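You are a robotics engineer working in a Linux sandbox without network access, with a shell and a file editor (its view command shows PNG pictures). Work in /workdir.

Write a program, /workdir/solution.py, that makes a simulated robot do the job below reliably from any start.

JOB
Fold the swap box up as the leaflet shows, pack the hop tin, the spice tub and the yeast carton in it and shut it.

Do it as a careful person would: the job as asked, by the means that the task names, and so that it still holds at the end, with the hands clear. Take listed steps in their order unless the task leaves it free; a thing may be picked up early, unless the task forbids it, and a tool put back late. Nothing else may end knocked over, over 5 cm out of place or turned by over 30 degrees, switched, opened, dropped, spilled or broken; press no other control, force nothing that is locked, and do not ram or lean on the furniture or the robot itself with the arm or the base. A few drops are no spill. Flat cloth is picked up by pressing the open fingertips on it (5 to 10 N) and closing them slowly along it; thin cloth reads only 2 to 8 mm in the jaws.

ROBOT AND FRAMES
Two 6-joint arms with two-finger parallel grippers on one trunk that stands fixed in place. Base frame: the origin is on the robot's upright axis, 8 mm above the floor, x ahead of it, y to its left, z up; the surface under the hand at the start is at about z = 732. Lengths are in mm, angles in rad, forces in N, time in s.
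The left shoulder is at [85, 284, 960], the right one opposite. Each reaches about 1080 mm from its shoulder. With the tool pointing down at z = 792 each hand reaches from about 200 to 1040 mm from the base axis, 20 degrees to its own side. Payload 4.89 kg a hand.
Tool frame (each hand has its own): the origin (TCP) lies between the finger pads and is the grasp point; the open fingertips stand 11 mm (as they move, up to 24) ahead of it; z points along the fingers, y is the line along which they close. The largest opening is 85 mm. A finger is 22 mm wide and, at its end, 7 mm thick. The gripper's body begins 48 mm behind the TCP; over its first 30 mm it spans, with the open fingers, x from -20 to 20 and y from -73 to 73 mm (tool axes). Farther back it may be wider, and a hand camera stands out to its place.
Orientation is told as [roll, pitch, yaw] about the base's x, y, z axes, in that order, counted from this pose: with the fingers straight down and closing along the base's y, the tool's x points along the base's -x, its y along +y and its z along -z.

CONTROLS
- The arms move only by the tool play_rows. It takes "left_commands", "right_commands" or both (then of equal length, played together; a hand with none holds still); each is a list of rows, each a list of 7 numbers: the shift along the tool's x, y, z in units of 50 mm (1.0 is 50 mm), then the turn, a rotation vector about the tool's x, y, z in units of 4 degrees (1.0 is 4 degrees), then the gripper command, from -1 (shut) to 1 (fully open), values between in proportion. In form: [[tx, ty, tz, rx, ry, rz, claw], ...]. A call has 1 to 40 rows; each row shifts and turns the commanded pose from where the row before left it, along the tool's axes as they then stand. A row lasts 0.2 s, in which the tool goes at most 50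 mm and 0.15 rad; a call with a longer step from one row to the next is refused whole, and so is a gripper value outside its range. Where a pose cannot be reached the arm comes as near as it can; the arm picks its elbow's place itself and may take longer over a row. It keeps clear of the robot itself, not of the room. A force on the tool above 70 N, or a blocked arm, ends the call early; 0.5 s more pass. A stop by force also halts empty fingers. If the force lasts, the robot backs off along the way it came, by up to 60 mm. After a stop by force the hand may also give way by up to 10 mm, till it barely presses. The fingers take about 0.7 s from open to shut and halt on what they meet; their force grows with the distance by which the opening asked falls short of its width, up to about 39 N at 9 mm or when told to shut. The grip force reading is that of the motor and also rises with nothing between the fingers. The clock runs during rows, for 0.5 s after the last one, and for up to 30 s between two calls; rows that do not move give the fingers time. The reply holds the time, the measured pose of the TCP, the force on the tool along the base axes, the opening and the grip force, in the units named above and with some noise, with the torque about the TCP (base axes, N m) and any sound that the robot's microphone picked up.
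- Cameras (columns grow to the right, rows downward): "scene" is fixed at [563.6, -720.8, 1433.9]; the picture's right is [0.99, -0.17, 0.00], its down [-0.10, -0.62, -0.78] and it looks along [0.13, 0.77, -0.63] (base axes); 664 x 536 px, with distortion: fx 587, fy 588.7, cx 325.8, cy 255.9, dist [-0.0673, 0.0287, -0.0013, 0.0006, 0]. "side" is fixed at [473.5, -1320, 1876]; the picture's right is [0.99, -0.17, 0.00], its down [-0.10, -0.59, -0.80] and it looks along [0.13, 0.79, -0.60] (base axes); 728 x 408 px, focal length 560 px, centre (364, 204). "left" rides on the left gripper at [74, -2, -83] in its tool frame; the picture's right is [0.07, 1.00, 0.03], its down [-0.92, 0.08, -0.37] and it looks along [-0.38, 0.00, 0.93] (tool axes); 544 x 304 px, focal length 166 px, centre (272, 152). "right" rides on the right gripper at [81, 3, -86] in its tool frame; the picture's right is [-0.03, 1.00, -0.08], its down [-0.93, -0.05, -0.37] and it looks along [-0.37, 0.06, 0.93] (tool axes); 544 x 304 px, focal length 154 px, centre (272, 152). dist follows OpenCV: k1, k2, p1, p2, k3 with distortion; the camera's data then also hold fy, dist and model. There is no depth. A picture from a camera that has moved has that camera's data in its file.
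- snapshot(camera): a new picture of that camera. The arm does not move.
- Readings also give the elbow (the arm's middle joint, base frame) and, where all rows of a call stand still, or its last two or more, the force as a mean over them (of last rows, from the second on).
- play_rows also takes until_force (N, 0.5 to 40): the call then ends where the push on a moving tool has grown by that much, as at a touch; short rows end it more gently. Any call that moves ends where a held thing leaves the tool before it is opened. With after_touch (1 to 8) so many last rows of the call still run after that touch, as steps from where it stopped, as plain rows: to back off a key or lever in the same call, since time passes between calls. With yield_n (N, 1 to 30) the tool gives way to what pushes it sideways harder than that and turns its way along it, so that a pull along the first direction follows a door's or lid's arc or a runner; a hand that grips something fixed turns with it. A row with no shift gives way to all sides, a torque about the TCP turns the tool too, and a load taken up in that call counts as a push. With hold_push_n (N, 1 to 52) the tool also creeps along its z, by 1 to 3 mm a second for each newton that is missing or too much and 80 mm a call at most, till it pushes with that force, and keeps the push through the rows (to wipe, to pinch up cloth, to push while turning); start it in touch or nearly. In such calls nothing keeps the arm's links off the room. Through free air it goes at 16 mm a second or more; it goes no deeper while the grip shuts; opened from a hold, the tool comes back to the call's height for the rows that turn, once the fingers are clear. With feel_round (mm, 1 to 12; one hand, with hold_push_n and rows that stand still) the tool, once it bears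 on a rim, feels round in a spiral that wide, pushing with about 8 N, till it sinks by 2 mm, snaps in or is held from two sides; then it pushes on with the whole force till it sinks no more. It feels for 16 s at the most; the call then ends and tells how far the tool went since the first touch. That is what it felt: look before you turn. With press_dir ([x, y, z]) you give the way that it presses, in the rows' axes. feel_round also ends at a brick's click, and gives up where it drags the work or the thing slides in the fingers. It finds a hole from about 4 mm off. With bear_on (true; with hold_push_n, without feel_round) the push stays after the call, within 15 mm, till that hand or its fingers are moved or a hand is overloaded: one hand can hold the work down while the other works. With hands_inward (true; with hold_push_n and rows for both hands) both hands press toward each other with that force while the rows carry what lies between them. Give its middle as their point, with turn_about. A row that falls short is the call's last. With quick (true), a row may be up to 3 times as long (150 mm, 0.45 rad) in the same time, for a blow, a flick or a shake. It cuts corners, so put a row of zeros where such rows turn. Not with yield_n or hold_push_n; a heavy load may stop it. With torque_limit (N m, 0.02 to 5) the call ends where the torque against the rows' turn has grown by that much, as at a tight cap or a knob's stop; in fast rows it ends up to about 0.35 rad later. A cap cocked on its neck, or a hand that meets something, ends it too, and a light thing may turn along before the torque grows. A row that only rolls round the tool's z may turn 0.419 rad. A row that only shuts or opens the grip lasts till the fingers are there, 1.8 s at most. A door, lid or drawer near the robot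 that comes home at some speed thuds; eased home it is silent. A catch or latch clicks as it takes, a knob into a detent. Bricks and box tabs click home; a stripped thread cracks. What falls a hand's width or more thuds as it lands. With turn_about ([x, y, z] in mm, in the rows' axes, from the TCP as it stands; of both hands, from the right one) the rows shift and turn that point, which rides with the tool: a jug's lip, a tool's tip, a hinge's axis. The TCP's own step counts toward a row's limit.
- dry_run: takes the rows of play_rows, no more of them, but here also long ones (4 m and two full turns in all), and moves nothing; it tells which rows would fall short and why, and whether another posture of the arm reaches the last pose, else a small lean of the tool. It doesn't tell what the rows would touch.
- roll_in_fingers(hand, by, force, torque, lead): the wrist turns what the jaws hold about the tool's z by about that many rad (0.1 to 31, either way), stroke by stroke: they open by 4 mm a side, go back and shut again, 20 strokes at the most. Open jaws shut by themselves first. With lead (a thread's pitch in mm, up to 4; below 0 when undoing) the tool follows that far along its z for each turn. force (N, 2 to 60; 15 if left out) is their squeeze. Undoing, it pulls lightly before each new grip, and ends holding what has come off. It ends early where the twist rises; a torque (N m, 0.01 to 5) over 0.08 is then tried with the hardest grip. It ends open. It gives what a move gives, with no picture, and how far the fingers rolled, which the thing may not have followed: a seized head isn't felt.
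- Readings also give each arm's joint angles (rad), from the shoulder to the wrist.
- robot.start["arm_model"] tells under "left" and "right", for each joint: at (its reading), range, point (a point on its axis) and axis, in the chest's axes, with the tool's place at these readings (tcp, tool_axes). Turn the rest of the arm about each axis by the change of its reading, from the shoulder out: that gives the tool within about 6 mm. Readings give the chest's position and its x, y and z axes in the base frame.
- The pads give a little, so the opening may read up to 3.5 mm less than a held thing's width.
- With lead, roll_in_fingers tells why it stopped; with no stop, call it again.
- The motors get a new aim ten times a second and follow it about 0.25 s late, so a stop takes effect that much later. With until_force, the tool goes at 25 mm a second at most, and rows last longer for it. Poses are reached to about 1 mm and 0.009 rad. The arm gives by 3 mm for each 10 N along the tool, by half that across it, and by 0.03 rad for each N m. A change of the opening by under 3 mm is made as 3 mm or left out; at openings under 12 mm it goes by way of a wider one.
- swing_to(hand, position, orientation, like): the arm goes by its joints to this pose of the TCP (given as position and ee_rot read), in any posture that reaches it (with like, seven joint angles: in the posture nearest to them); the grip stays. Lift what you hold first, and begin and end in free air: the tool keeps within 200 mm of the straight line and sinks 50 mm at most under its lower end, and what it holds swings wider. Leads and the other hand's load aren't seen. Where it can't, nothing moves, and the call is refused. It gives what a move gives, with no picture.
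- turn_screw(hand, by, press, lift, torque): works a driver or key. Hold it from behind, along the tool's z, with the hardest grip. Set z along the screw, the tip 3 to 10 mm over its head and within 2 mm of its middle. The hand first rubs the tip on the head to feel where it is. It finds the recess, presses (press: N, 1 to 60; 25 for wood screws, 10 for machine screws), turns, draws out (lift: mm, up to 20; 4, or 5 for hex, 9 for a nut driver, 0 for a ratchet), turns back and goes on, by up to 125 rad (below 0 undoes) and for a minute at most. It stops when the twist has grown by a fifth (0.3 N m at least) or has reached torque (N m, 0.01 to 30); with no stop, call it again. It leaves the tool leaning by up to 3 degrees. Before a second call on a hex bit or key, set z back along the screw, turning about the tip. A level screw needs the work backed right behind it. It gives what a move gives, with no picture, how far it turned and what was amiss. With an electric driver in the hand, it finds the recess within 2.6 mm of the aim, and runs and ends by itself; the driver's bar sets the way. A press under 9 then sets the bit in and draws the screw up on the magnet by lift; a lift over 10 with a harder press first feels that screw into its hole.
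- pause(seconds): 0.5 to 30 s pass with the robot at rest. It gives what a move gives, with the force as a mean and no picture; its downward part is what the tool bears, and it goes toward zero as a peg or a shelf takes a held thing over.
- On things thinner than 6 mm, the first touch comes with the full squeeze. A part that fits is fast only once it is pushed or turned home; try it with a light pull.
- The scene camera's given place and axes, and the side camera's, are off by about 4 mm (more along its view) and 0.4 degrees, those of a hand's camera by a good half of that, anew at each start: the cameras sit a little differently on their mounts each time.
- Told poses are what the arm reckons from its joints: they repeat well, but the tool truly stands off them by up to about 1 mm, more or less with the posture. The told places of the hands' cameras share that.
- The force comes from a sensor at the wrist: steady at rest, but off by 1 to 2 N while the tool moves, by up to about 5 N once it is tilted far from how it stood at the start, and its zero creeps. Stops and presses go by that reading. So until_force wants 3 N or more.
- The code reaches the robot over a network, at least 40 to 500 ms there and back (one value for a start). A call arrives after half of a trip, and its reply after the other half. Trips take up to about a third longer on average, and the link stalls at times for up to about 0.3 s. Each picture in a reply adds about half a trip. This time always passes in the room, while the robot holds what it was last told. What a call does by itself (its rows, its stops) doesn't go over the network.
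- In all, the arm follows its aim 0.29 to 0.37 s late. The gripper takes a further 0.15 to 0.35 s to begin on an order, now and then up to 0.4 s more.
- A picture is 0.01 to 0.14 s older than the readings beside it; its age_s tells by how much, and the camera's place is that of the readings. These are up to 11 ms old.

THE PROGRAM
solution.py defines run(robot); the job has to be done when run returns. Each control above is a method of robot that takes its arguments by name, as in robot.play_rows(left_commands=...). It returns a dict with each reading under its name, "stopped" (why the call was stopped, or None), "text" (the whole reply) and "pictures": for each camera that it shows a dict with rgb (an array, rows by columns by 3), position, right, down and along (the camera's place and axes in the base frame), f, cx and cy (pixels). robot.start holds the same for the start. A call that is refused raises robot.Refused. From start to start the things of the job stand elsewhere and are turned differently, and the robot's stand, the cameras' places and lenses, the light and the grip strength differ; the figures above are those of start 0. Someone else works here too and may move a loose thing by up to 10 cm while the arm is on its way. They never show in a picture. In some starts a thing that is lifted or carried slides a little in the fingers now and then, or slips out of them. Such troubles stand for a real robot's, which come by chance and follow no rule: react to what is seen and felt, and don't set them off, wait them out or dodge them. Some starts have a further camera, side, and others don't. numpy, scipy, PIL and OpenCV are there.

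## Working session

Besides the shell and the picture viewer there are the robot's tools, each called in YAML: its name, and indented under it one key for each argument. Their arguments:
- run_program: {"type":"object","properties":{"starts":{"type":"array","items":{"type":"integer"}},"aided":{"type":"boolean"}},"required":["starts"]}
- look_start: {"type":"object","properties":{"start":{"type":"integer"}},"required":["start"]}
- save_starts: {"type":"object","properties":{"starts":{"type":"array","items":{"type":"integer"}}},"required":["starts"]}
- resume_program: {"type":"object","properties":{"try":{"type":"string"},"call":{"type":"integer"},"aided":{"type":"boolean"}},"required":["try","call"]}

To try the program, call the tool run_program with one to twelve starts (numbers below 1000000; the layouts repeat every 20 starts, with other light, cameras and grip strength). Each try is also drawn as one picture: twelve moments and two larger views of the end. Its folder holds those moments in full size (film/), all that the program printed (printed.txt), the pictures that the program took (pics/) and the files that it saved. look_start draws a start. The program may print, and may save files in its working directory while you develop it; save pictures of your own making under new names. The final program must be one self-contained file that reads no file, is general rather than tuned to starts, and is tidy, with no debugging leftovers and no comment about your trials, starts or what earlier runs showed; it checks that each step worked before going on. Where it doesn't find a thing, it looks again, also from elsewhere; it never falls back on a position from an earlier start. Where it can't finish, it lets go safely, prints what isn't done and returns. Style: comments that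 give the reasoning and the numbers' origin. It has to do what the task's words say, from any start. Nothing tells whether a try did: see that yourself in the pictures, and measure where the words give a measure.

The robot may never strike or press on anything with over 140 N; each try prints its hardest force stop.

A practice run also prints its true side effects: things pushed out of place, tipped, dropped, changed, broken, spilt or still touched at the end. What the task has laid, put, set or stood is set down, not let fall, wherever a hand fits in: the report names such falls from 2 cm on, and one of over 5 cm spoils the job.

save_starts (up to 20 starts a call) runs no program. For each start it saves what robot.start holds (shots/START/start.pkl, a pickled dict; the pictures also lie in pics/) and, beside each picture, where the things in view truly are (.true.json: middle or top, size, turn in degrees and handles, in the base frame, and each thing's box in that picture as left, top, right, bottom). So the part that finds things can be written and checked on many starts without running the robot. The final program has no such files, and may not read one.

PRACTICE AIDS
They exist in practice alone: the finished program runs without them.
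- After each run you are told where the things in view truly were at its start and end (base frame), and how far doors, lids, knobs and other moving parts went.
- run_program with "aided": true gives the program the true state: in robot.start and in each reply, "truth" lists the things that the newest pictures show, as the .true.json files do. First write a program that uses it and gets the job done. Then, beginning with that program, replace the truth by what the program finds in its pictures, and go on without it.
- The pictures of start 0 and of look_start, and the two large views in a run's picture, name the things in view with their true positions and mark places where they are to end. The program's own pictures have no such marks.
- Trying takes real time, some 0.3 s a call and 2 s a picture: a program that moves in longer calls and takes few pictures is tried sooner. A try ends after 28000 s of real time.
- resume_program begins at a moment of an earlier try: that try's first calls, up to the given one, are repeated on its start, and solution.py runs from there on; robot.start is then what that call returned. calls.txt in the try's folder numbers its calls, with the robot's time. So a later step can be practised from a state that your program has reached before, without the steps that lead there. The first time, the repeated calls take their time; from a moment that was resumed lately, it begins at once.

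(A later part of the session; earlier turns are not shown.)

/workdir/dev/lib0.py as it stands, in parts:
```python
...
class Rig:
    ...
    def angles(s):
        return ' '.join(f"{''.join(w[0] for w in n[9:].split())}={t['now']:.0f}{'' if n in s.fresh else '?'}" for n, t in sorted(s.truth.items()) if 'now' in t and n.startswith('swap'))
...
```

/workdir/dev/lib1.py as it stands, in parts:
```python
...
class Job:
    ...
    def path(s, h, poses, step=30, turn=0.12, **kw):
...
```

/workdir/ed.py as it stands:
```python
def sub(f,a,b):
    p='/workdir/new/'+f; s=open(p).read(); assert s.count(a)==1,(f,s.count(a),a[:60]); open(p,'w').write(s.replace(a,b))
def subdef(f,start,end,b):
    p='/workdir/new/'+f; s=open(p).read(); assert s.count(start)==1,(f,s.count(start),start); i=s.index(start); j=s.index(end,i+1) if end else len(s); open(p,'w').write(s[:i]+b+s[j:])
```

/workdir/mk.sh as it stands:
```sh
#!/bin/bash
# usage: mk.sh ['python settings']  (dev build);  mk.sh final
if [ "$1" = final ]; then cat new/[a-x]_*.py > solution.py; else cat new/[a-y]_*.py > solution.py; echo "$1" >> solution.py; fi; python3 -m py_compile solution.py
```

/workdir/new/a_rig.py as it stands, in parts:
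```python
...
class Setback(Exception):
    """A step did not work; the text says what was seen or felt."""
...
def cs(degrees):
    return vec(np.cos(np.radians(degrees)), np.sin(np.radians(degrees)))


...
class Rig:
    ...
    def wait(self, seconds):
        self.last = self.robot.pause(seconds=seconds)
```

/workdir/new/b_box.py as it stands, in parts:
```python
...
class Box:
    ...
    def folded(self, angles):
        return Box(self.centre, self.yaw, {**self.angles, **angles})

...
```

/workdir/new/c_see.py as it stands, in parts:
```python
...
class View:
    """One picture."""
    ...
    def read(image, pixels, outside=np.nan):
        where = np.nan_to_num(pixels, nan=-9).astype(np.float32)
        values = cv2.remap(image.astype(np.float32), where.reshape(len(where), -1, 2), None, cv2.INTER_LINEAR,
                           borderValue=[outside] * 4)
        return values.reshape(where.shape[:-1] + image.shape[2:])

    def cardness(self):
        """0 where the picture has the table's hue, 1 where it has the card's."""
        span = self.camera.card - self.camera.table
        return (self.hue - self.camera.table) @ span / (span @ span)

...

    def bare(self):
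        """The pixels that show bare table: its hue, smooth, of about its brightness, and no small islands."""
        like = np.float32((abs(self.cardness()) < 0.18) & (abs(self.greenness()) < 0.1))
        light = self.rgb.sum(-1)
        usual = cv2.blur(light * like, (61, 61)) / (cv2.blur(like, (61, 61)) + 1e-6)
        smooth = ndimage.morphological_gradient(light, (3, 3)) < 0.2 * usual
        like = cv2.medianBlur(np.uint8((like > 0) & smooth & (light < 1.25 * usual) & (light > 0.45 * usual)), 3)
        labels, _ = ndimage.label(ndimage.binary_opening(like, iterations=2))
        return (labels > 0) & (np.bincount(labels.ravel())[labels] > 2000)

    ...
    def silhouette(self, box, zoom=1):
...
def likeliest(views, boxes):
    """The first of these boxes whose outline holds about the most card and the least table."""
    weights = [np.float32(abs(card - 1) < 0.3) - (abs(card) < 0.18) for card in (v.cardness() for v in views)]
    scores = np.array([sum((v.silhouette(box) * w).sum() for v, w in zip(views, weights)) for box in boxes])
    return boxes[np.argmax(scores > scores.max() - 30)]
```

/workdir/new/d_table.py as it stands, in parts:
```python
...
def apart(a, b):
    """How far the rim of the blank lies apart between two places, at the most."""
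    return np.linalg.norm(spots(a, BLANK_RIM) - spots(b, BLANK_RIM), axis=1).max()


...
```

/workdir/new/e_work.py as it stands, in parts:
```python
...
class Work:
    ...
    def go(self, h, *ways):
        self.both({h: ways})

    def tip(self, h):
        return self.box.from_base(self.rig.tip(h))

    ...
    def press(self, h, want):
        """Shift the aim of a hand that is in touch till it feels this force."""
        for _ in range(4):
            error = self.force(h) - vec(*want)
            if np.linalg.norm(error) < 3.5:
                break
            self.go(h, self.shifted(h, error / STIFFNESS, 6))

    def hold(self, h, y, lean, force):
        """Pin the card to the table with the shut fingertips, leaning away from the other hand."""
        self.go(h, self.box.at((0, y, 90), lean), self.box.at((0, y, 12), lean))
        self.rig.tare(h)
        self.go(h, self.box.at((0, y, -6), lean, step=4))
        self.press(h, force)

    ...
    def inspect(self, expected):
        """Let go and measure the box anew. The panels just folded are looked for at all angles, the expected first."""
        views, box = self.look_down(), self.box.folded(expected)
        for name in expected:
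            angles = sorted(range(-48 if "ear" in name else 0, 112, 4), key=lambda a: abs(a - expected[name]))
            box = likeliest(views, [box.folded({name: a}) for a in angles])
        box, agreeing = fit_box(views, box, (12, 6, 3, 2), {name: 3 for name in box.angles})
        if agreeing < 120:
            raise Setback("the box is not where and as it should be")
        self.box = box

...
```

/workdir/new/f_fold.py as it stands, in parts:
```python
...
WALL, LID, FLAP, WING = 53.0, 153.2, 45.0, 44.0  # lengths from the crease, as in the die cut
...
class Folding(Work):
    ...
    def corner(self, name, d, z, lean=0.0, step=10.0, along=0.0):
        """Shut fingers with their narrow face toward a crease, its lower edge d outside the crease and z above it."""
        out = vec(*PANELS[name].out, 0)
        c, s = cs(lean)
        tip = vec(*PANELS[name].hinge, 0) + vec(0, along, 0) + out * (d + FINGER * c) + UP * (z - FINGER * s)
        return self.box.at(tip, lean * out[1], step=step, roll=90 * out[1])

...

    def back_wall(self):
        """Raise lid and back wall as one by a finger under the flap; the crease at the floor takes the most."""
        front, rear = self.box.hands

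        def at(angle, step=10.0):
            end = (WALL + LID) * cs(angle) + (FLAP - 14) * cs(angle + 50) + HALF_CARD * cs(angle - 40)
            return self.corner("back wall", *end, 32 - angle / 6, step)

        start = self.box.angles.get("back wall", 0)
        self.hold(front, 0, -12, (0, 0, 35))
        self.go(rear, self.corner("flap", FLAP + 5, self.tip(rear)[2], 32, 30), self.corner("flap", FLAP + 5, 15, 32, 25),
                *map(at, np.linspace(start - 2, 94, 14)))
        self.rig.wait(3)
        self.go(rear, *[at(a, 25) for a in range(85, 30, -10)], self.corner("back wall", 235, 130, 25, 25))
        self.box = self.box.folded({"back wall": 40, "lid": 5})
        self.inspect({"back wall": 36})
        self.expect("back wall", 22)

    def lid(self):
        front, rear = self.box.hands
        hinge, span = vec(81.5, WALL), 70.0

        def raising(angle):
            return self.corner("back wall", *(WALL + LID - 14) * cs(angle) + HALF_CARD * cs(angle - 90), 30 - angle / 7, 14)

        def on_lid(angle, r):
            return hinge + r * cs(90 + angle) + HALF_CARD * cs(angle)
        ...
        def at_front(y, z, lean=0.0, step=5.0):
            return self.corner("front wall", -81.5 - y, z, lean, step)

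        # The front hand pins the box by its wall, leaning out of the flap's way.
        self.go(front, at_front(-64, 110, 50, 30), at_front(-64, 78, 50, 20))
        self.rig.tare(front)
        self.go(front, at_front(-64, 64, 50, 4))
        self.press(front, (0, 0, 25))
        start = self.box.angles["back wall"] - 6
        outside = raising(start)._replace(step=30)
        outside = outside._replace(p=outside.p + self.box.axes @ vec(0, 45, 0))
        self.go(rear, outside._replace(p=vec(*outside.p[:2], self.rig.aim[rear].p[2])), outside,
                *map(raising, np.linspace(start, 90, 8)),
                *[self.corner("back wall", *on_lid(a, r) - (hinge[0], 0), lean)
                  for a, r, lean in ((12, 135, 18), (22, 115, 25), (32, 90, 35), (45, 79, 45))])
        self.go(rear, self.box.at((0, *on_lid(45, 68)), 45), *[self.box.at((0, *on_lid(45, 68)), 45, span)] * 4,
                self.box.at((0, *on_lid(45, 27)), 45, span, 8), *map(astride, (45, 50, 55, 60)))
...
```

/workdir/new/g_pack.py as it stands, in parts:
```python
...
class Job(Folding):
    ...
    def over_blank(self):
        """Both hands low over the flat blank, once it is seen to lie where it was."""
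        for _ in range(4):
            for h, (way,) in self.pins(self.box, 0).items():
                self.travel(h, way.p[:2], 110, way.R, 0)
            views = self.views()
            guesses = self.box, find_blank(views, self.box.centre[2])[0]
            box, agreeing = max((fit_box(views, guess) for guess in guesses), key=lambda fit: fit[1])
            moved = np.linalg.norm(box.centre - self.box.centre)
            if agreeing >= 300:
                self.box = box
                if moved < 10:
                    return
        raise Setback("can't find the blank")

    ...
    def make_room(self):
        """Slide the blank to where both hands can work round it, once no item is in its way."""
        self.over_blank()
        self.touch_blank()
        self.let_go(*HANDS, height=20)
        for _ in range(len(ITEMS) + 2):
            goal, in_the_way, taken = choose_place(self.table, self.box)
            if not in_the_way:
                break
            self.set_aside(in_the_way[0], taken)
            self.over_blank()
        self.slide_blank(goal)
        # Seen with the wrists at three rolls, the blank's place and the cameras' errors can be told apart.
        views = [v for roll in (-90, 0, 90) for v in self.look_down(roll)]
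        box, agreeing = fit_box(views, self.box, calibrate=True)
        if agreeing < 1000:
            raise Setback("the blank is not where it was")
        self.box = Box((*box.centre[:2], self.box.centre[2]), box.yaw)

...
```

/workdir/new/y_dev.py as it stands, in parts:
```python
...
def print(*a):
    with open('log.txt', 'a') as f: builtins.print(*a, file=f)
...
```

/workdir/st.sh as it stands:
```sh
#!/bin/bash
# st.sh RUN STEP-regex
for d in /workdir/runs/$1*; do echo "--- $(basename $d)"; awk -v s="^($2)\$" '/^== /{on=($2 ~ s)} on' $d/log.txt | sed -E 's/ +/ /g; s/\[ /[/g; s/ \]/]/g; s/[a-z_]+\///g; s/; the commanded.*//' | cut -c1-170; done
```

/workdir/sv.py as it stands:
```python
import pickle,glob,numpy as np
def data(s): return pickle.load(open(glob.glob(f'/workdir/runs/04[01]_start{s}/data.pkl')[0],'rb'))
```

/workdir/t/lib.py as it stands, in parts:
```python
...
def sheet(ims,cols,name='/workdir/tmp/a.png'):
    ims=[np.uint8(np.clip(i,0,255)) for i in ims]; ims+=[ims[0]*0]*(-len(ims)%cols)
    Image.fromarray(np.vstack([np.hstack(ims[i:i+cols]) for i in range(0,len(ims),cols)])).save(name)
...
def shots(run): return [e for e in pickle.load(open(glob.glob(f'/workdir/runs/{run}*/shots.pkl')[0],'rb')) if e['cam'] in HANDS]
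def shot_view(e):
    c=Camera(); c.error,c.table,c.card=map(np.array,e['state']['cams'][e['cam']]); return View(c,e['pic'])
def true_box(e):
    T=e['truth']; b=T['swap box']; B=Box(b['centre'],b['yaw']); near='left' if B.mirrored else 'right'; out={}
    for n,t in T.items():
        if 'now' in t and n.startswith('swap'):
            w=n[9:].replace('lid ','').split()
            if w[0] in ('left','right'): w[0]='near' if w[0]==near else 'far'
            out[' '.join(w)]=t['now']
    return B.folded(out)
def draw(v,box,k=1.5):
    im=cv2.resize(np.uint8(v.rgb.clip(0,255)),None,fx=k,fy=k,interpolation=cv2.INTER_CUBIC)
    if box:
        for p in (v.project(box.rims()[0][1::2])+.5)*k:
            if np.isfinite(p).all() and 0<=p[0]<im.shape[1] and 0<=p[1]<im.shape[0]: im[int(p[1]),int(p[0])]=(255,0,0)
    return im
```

```bash
cd /workdir; ./st.sh 048_start87 '15' | grep -vE "press K|hold K|look_d" | head -60; ./st.sh 048_start66 '15' | grep -vE "press K|hold K|look_d" | head -60
```

```text
--- 048_start87
== 15 shut the lid #316 t=693
 SEEN 339 [-0.4 -0.3 1.2 0.2] nfe 86/90 fw 85/90 bw 26/24 l 3/6
#320 701s lid F [-0.4 -71.3 69.3] [-1. -2.2 -1.3]
#321 702s lid F [-0.4 -71.2 62.8] [4.4 0.9 17.5]
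#322 703s press F [-0.2 -71.2 62.8] [-1.2 1.7 24.2]
#323 713s lid K [-0.6 54.4 160.9] [-0.8 2. 1.5] l=18
#324 715s lid K [-1.1 35. 101.] [-1.5 1. 2.8] bw=90 fbe=90 l=44
#325 721s lid K [-0.8 56.4 63.9] [-2. 3. 2.6] w70.1/0 l=59 nbe=90
#326 724s lid F [0.4 -123.2 91.4] [0.8 1.4 0.9]
#327 726s lid K [-0.2 54.5 61.8] [-1.9 1.8 1.4] w70.1/0 l=63 BOX [0.4 -2.4 1.2 0.2]
#328 730s lid F [-0.1 -79.8 58.8] [-1.1 -2. 0.7] bw=88 f=101 BOX [0.4 -2.4 1.2 0.2]
#329 734s lid K [-0.5 50.5 53.4] [-0.5 4.2 5.7] w72.0/6 f=96 l=85
 >> stopped in row 4 (left hand): the held thing left the tool
#330 735s lid F [-0.2 -91.7 60.9] [0.2 0.8 0.3] f=90 l=89
#331 736s lid K [-0.3 49.3 51.2] [-0.5 1.3 0.5] w69.6/0 F [0.1 -106.6 61.6] [-0.2 0.9 0.]
#332 738s lid K [0.1 48.7 48.1] [-0.8 1.5 3.3] w69.6/2 f=85 l=95
#333 739s lid K [0. 53.4 49.5] [-0.9 1.2 0.1] w69.6/0
 SEEN 221 [-0.3 -0.3 1.2 0.2] fw 85/90 f 8/85 l 53/95
!! SETBACK the lid stands at 53 degrees
shut the lid: the lid stands at 53 degrees
#337 745s back_off K [-0.5 112. 149.6] [-0.1 0.3 -0.4] F [0.2 -109.5 149.2] [0.3 -0.7 -0.3]
== 15 shut the lid #337 t=745
 SEEN 399 [0.6 -0.4 1.2 0.2] nfe 86/90 f 11/85 bw 116/88 l 120/95
#341 750s lid F [-0.5 -70.8 69.1] [-0.4 -2.8 -0.7]
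#342 752s lid F [0.1 -70.5 62.9] [3.3 0.2 18.1]
#343 752s press F [0.2 -70.5 62.9] [2.5 1.9 25.6]
#344 759s lid K [0.5 33.6 102.5] [0. 1.1 0.5]
#345 765s lid K [0. 54.5 65.2] [-1.1 2.5 -0.7] w70.3/1
#346 768s lid F [0.1 -122.8 91.2] [0.7 1.4 0.9]
#347 769s lid K [0.1 53. 63.3] [-1.5 1. 0.1] w70.1/0
#348 773s lid F [1.1 -79.5 58.4] [-0.1 0.1 -0.1]
!! SETBACK the flap was not felt
shut the lid: the flap was not felt
#349 775s back_off K [0.5 52. 150.3] [-0. 0.6 -0.6] w70.1/0 F [1.7 -78.7 150.2] [-0.8 0.9 0.4] BOX [0.4 -2.4 1.2 0.2]
== 15 shut the lid #349 t=775
 SEEN 215 [0.4 -0.5 1.2 0.2] nfe 85/90 f 11/84 bw 111/88 l 21/95
#353 782s lid F [-0.1 -70.9 69.5] [-0.7 -2.8 -1.2]
#354 783s lid F [-0.3 -71.1 62.7] [1.3 1.7 17.5]
#355 784s press F [-0.3 -71.2 62.7] [1.9 0.1 25.7]
#356 791s lid K [1. 34.7 102.7] [-1.2 -0.8 -0.4]
#357 797s lid K [1.1 54.9 66.1] [-2.4 1.7 0.9] w70.3/1
#358 800s lid F [0.5 -123.2 90.5] [1. 2.1 1.3]
#359 801s lid K [1. 54. 63.2] [-0.3 -0.1 0.7] w70.3/0
#360 805s lid F [0. -79.3 59.6] [-0.3 -0.3 0.]
!! SETBACK the flap was not felt
shut the lid: the flap was not felt
#361 807s back_off K [1.7 53.8 150.2] [-0.7 0.1 0.4] w70.3/0 F [0.3 -79.5 151.4] [-0.4 -0.2 -0.4]
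== 15 shut the lid #361 t=807
 SEEN 385 [0.8 -0.1 1.2 0.3] nfe 85/90 f 14/84 bw 116/88 l 119/95
#365 814s lid F [0.5 -71. 69.2] [-0.3 -2.4 -0.7]
#366 815s lid F [0.3 -71.3 62.7] [4.6 1.3 18.3]
#367 816s press F [0.3 -71.2 62.7] [2.1 1.2 23.4]
#368 823s lid K [0.4 34.9 103.] [-0.7 -0.5 -0.1]
#369 829s lid K [0.9 55.8 66.3] [-0.5 -0.4 0.1] w70.1/0
#370 832s lid F [-0.4 -123.4 91.3] [1.5 2.3 1.5]
#371 833s lid K [0.1 54. 63.2] [-0.7 -0.6 0.4] w70.1/0
#372 837s lid F [0.7 -79.6 59.] [-1.2 -0.1 -0.8]
!! SETBACK the flap was not felt
shut the lid: the flap was not felt
--- 048_start66
== 15 shut the lid #261 t=647
 SEEN 389 [-0.2 -0.1 0.5 0.1] fw 85/90 f 47/40 bw 33/34 l 1/-0
#265 656s lid F [-0. -71.2 69.4] [1.1 0.9 0.6]
#266 657s lid F [-0.1 -71.2 62.5] [4.4 -0.4 16.6]
#267 658s press F [-0. -71.3 62.5] [3.3 1.6 24.1]
#268 659s press F [-0. -71.3 62.4] [-0.8 1.3 23.2]
#269 669s lid K [-0.2 53.4 162.7] [-1.7 1.5 0.8] l=18
#270 672s lid K [-0.5 34.1 102.2] [-3.4 1.4 1.1] bw=90 fbe=90 l=44
#271 678s lid K [-0.6 55.4 65.8] [-1.1 2.4 0.8] w70.3/0 l=58 nbe=90
#272 682s lid F [-0.2 -122.4 91.6] [-1.1 -1.3 -0.5]
#273 682s lid K [-0.6 53.8 63.4] [-1.8 -0.2 2.1] w70.8/2 l=62 BOX [-0.3 -3.1 0.5 0.1]
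#274 686s lid F [-0.1 -80.7 58.3] [-0.4 -2.4 0.3] bw=89 f=101 l=63 BOX [-0.3 -3.1 0.5 0.1]
#275 690s lid K [-1.5 49.4 54.2] [-0.6 1.5 4.7] w72.5/4 bw=87 f=97 l=84
 >> stopped in row 4 (right hand): the held thing left the tool
#276 691s lid F [0.5 -92.8 60.4] [-0.2 0.8 0.1] f=91 l=88 BOX [-1.3 -2. 0.5 0.1]
#277 693s lid F [0.4 -106. 61.9] [-0.6 0.4 0.2] K [0.1 48.7 52.1] [-1.3 1.8 1.5] w70.8/1 BOX [-0.3 -2.1 0.5 0.1]
#278 694s lid K [-0.5 48.3 48.2] [0. 0.4 1.5] w70.8/1 f=85 l=95 BOX [-0.3 -2.1 0.5 0.1]
#279 696s lid K [0.4 53. 50.5] [-0.4 -0.1 -0.9] w70.3/0
 SEEN 280 [0.3 0.9 0.5 0.2] fw 85/90 f 88/85 l 92/95
#283 704s back_off F [0.4 -109.3 150.] [-0.1 -0.2 0.2] K [0.8 112.1 150.2] [-0.4 0.6 -1.2]
The box is folded, packed and shut.
END t=704 real=958 bw=88 fbe=90 ffe=90 fs=90 fwg=95 f=85 fw=90 iw=85 l=95 nbe=90 nfe=90 ns=90 nwg=94 wt=94 hop [-38. -10. 13.] t0 spi [41. -11. 12.] t0 yea [-3. 44. 12.] 
```

```bash
cd /workdir; cat > t/t10.py <<'EOF'
exec(open('t/lib.py').read())
ims=[]
for r,ns in (('048_start87',(335,336)),('048_start66',(281,282))):
    S=[e for e in shots(r) if e['n'] in ns]
    V=[shot_view(e) for e in S]; T=true_box(S[-1])
    ims+=[draw(v,T,1) for v in V]
    if r[-2:]=='87':
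        for v in V:
            c=v.cardness(); w=np.float32(abs(c-1)<.3)-(abs(c)<.18); ims.append(np.dstack([128+120*w]*3))
sheet(ims,2)
EOF
python3 t/t10.py
```

```text
(no output)
```

View /workdir/tmp/a.png

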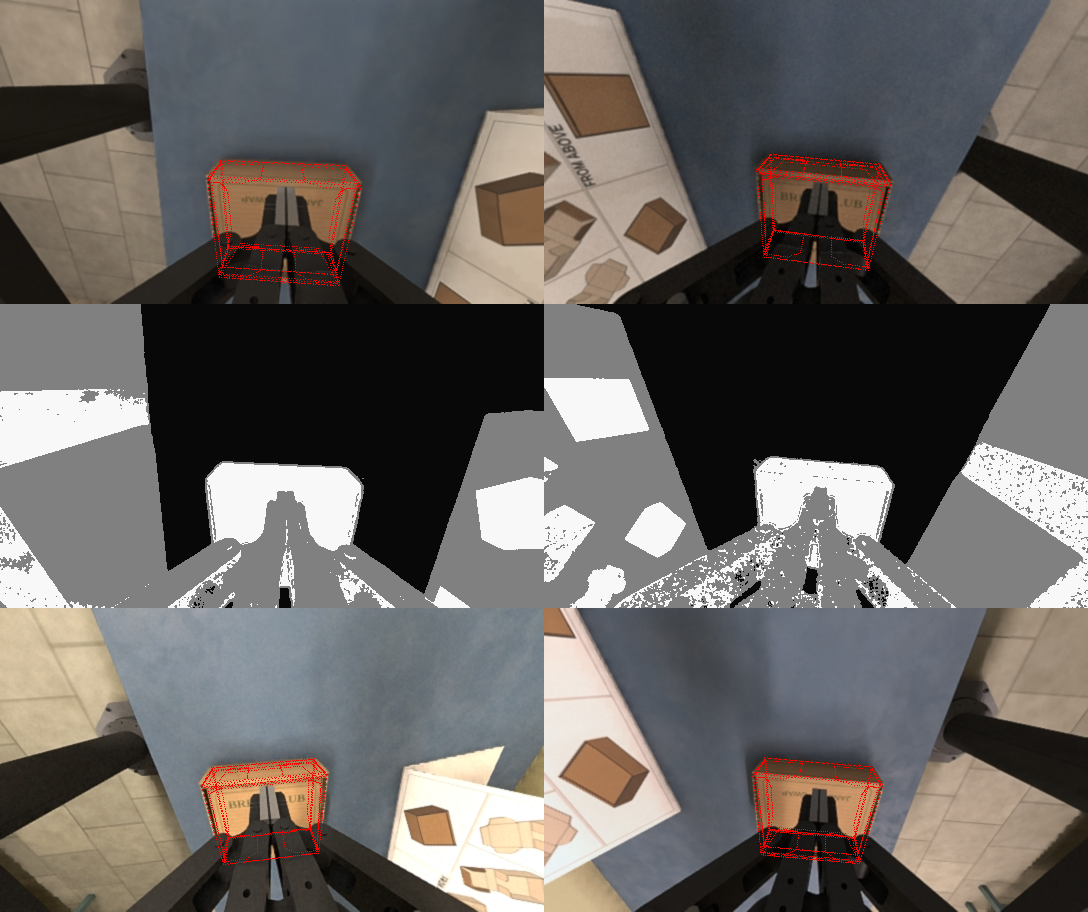

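```bash
cd /workdir; cat > /tmp/e.py <<'EOF'
exec(open('/workdir/ed.py').read())
sub('new/c_see.py','''    weights = [np.float32(abs(card - 1) < 0.3) - (abs(card) < 0.18) for card in (v.cardness() for v in views)]
''','''    weights = [v.card_or_table() for v in views]
''')
sub('new/c_see.py','''    def bare(self):''','''    def card_or_table(self):
        """1 on card, -1 on table, 0 on the rest. The black gripper is told by its darkness; its hue can be any."""
        card, light = self.cardness(), cv2.blur(self.rgb.sum(-1), (3, 3))
        table = abs(card) < 0.18
        lit = light > 0.5 * (light * table).sum() / (table.sum() + 1)
        return np.float32(ndimage.binary_opening((abs(card - 1) < 0.3) & lit, iterations=2)) - (table & lit)

    def bare(self):''')
EOF
python3 /tmp/e.py; cat ed.py; cat > t/t11.py <<'EOF'
exec(open('t/lib.py').read())
import os
new=View.card_or_table
def old(v):
    c=v.cardness(); return np.float32(abs(c-1)<.3)-(abs(c)<.18)
P={'side':['near side','far side'],'ears':['near front ear','far front ear','near back ear','far back ear'],'front_wall':['front wall'],'inner_wall':['front wall'],'wing':['near wing','far wing'],'flap':['flap'],'back_wall':['back wall'],'lid':['lid','flap']}
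res={}
for r in sorted(glob.glob('runs/04[4-8]*')):
    if not os.path.exists(r+'/shots.pkl'): continue
    S=[e for e in shots(r[5:]) if 'inspect' in e['where']]
    for a,b in zip(S[::2],S[1::2]):
        k=a['where'].split('/inspect')[0].split('/')[-1]
        if k not in P: continue
        V=[shot_view(a),shot_view(b)]; T=true_box(b)
        for n in P[k]:
            t=T.angles[n]
            if t<10: continue
            out=[]
            B=[T.folded({n:x}) for x in sorted(range(-48 if 'ear' in n else 0,112,8),key=lambda x:abs(x-t))]
            for f in (old,new):
                View.card_or_table=f
                out.append(likeliest(V,B).angles[n]-t)
            res.setdefault(k,[]).append(out)
            if max(map(abs,out))>12: print(r,a['n'],k,n,round(t),np.round(out))
for k,v in res.items(): print(k,len(v),np.abs(v).max(0))
EOF
time python3 t/t11.py
```

```text
def sub(f,a,b):
    p='/workdir/new/'+f; s=open(p).read(); assert s.count(a)==1,(f,s.count(a),a[:60]); open(p,'w').write(s.replace(a,b))
def subdef(f,start,end,b):
    p='/workdir/new/'+f; s=open(p).read(); assert s.count(start)==1,(f,s.count(start),start); i=s.index(start); j=s.index(end,i+1) if end else len(s); open(p,'w').write(s[:i]+b+s[j:])Traceback (most recent call last):
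  File "/tmp/e.py", line 2, in <module>
    sub('new/c_see.py','''    weights = [np.float32(abs(card - 1) < 0.3) - (abs(card) < 0.18) for card in (v.cardness() for v in views)]
    ~~~^^^^^^^^^^^^^^^^^^^^^^^^^^^^^^^^^^^^^^^^^^^^^^^^^^^^^^^^^^^^^^^^^^^^^^^^^^^^^^^^^^^^^^^^^^^^^^^^^^^^^^^^^^^^^^^^^^^^^^^^^^^^^^^^^
    ''','''    weights = [v.card_or_table() for v in views]
    ^^^^^^^^^^^^^^^^^^^^^^^^^^^^^^^^^^^^^^^^^^^^^^^^^^^^^^^
    ''')
    ^^^^
  File "<string>", line 2, in sub
FileNotFoundError: [Errno 2] No such file or directory: '/workdir/new/new/c_see.py'
Traceback (most recent call last):
  File "/workdir/t/t11.py", line 3, in <module>
    new=View.card_or_table
        ^^^^^^^^^^^^^^^^^^
AttributeError: type object 'View' has no attribute 'card_or_table'

real	0m0.461s
user	0m0.602s
sys	0m0.057s
```

```bash
cd /workdir; sed -i "s#'new/#'#" /tmp/e.py; python3 /tmp/e.py; time python3 t/t11.py
```

```text
runs/045_start64 88 side near side 89 [  -1. -137.]
runs/048_start87 335 lid lid 95 [-47.   1.]
front_wall 10 [5.2 5.2]
inner_wall 25 [4.2 4.2]
side 27 [  2.1 137.2]
ears 54 [3.9 3.9]
wing 15 [2. 2.]
flap 5 [1.3 1.3]
back_wall 4 [3.1 3.1]
lid 4 [46.7  3. ]
real	0m10.802s
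user	0m10.738s
sys	0m0.211s
```

```bash
cd /workdir; cat > t/t10.py <<'EOF'
exec(open('t/lib.py').read())
ims=[]
S=[e for e in shots('045_start64') if e['n'] in (88,89)]
V=[shot_view(e) for e in S]; T=true_box(S[-1])
ims+=[draw(v,T,1) for v in V]
for v in V: ims.append(np.dstack([128+120*v.card_or_table()]*3))
for a in range(-48,112,16): print(a,[int((v.silhouette(T.folded({'near side':a}))*v.card_or_table()).sum()) for v in V])
sheet(ims,2)
EOF
python3 t/t10.py
```

```text
-48 [13143, 16486]
-32 [12988, 16451]
-16 [12617, 16396]
0 [12249, 16272]
16 [11955, 16154]
32 [11788, 16116]
48 [11872, 16159]
64 [12224, 16286]
80 [12813, 16462]
96 [13085, 16472]
```

View /workdir/tmp/a.png

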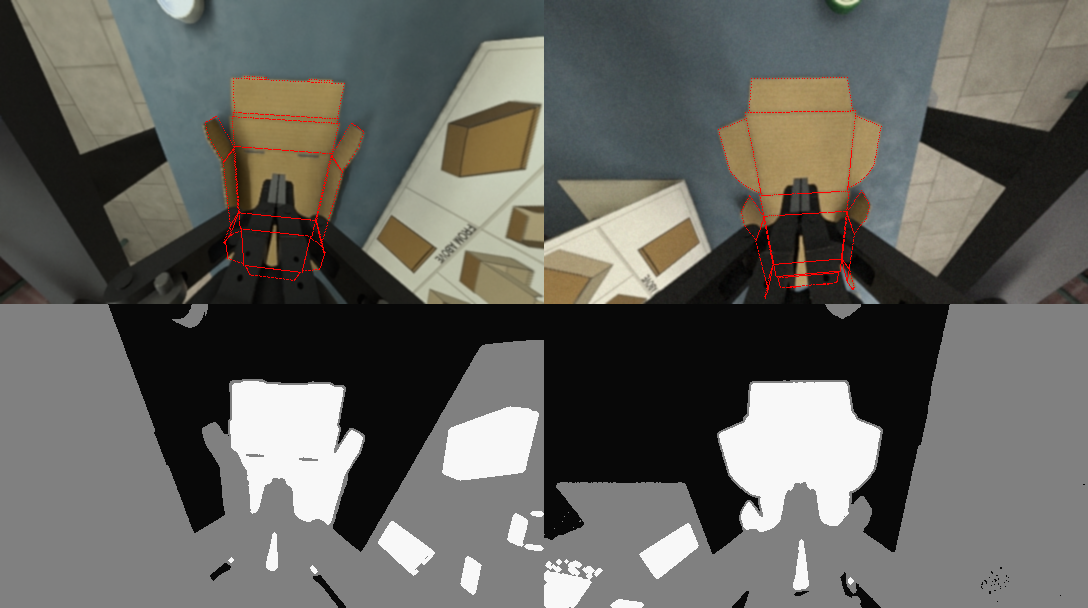

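```bash
cd /workdir; cat > /tmp/e.py <<'EOF'
exec(open('/workdir/ed.py').read())
subdef('c_see.py','''        card, light = self.cardness(), cv2.blur''','''    def bare(self):''','''        card, red = self.cardness(), cv2.blur(self.rgb[..., 0], (3, 3))
        table = abs(card) < 0.18
        lit = red > 0.62 * (red * table).sum() / (table.sum() + 1)
        return np.float32(ndimage.binary_opening((card > 0.7) & (card < 1.5) & lit, iterations=2)) - (table & lit)

''')
sub('e_work.py','''-48 if "ear" in name else 0''','''-48 if name.endswith(" ear") else 0''')
sub('g_pack.py','if agreeing >= 300:','if agreeing >= 150:')
sub('g_pack.py','if agreeing < 1000:','if agreeing < 600:')
sub('g_pack.py','''        for _ in range(4):
            if apart(self.box, goal) < 10:''','''        for _ in range(7):
            if apart(self.box, goal) < 10:''')
subdef('f_fold.py','''    def back_wall(self):''','''    def lid(self):''','''    def lid_slope(self):
        """How steeply the line from the floor's crease to the lid's end rises."""
        return self.box.angles["back wall"] + self.box.angles["lid"] * LID / (WALL + LID)

    def back_wall(self):
        """Raise lid and back wall as one by a finger under the flap; the crease at the floor takes the most."""
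        front, rear = self.box.hands

        def at(angle, step=10.0):
            """Close to the flap's crease, and drawing in as the lid's crease gives, or the flap would slide off."""
            return self.corner("back wall", *(WALL + LID + 11.5 - angle / 18) * cs(angle + 3.5), 32 - angle / 6, step)

        self.hold(front, 0, -12, (0, 0, 35))
        self.go(rear, self.corner("flap", FLAP + 5, self.tip(rear)[2], 32, 30), self.corner("flap", FLAP + 5, 13.5, 32, 25),
                *map(at, np.linspace(0, 96, 14)))
        self.rig.wait(3)
        self.go(rear, *[at(a, 25) for a in range(85, 30, -10)], self.corner("back wall", 235, 130, 25, 25))
        self.box = self.box.folded({"back wall": 36, "lid": 5})
        self.inspect({"back wall": 32})
        if self.lid_slope() < 22:
            raise Setback("the back wall does not stay up")

''')
sub('f_fold.py','''start = self.box.angles["back wall"] - 6''','''start = min(self.lid_slope() - 8, 85)''')
EOF
python3 /tmp/e.py; sed -i "s/-48 if 'ear' in n/-48 if ' ear' in n/" t/t11.py; python3 t/t11.py
```

```text
runs/048_start87 335 lid lid 95 [-47.   1.]
front_wall 10 [5.2 5.2]
inner_wall 25 [4.2 4.2]
side 27 [2.1 2.1]
ears 54 [3.9 3.9]
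wing 15 [2. 2.]
flap 5 [1.3 1.3]
back_wall 4 [3.1 3.1]
lid 4 [46.7  3. ]
```

```bash
cd /workdir; ./mk.sh
```

```text
(no output)
```

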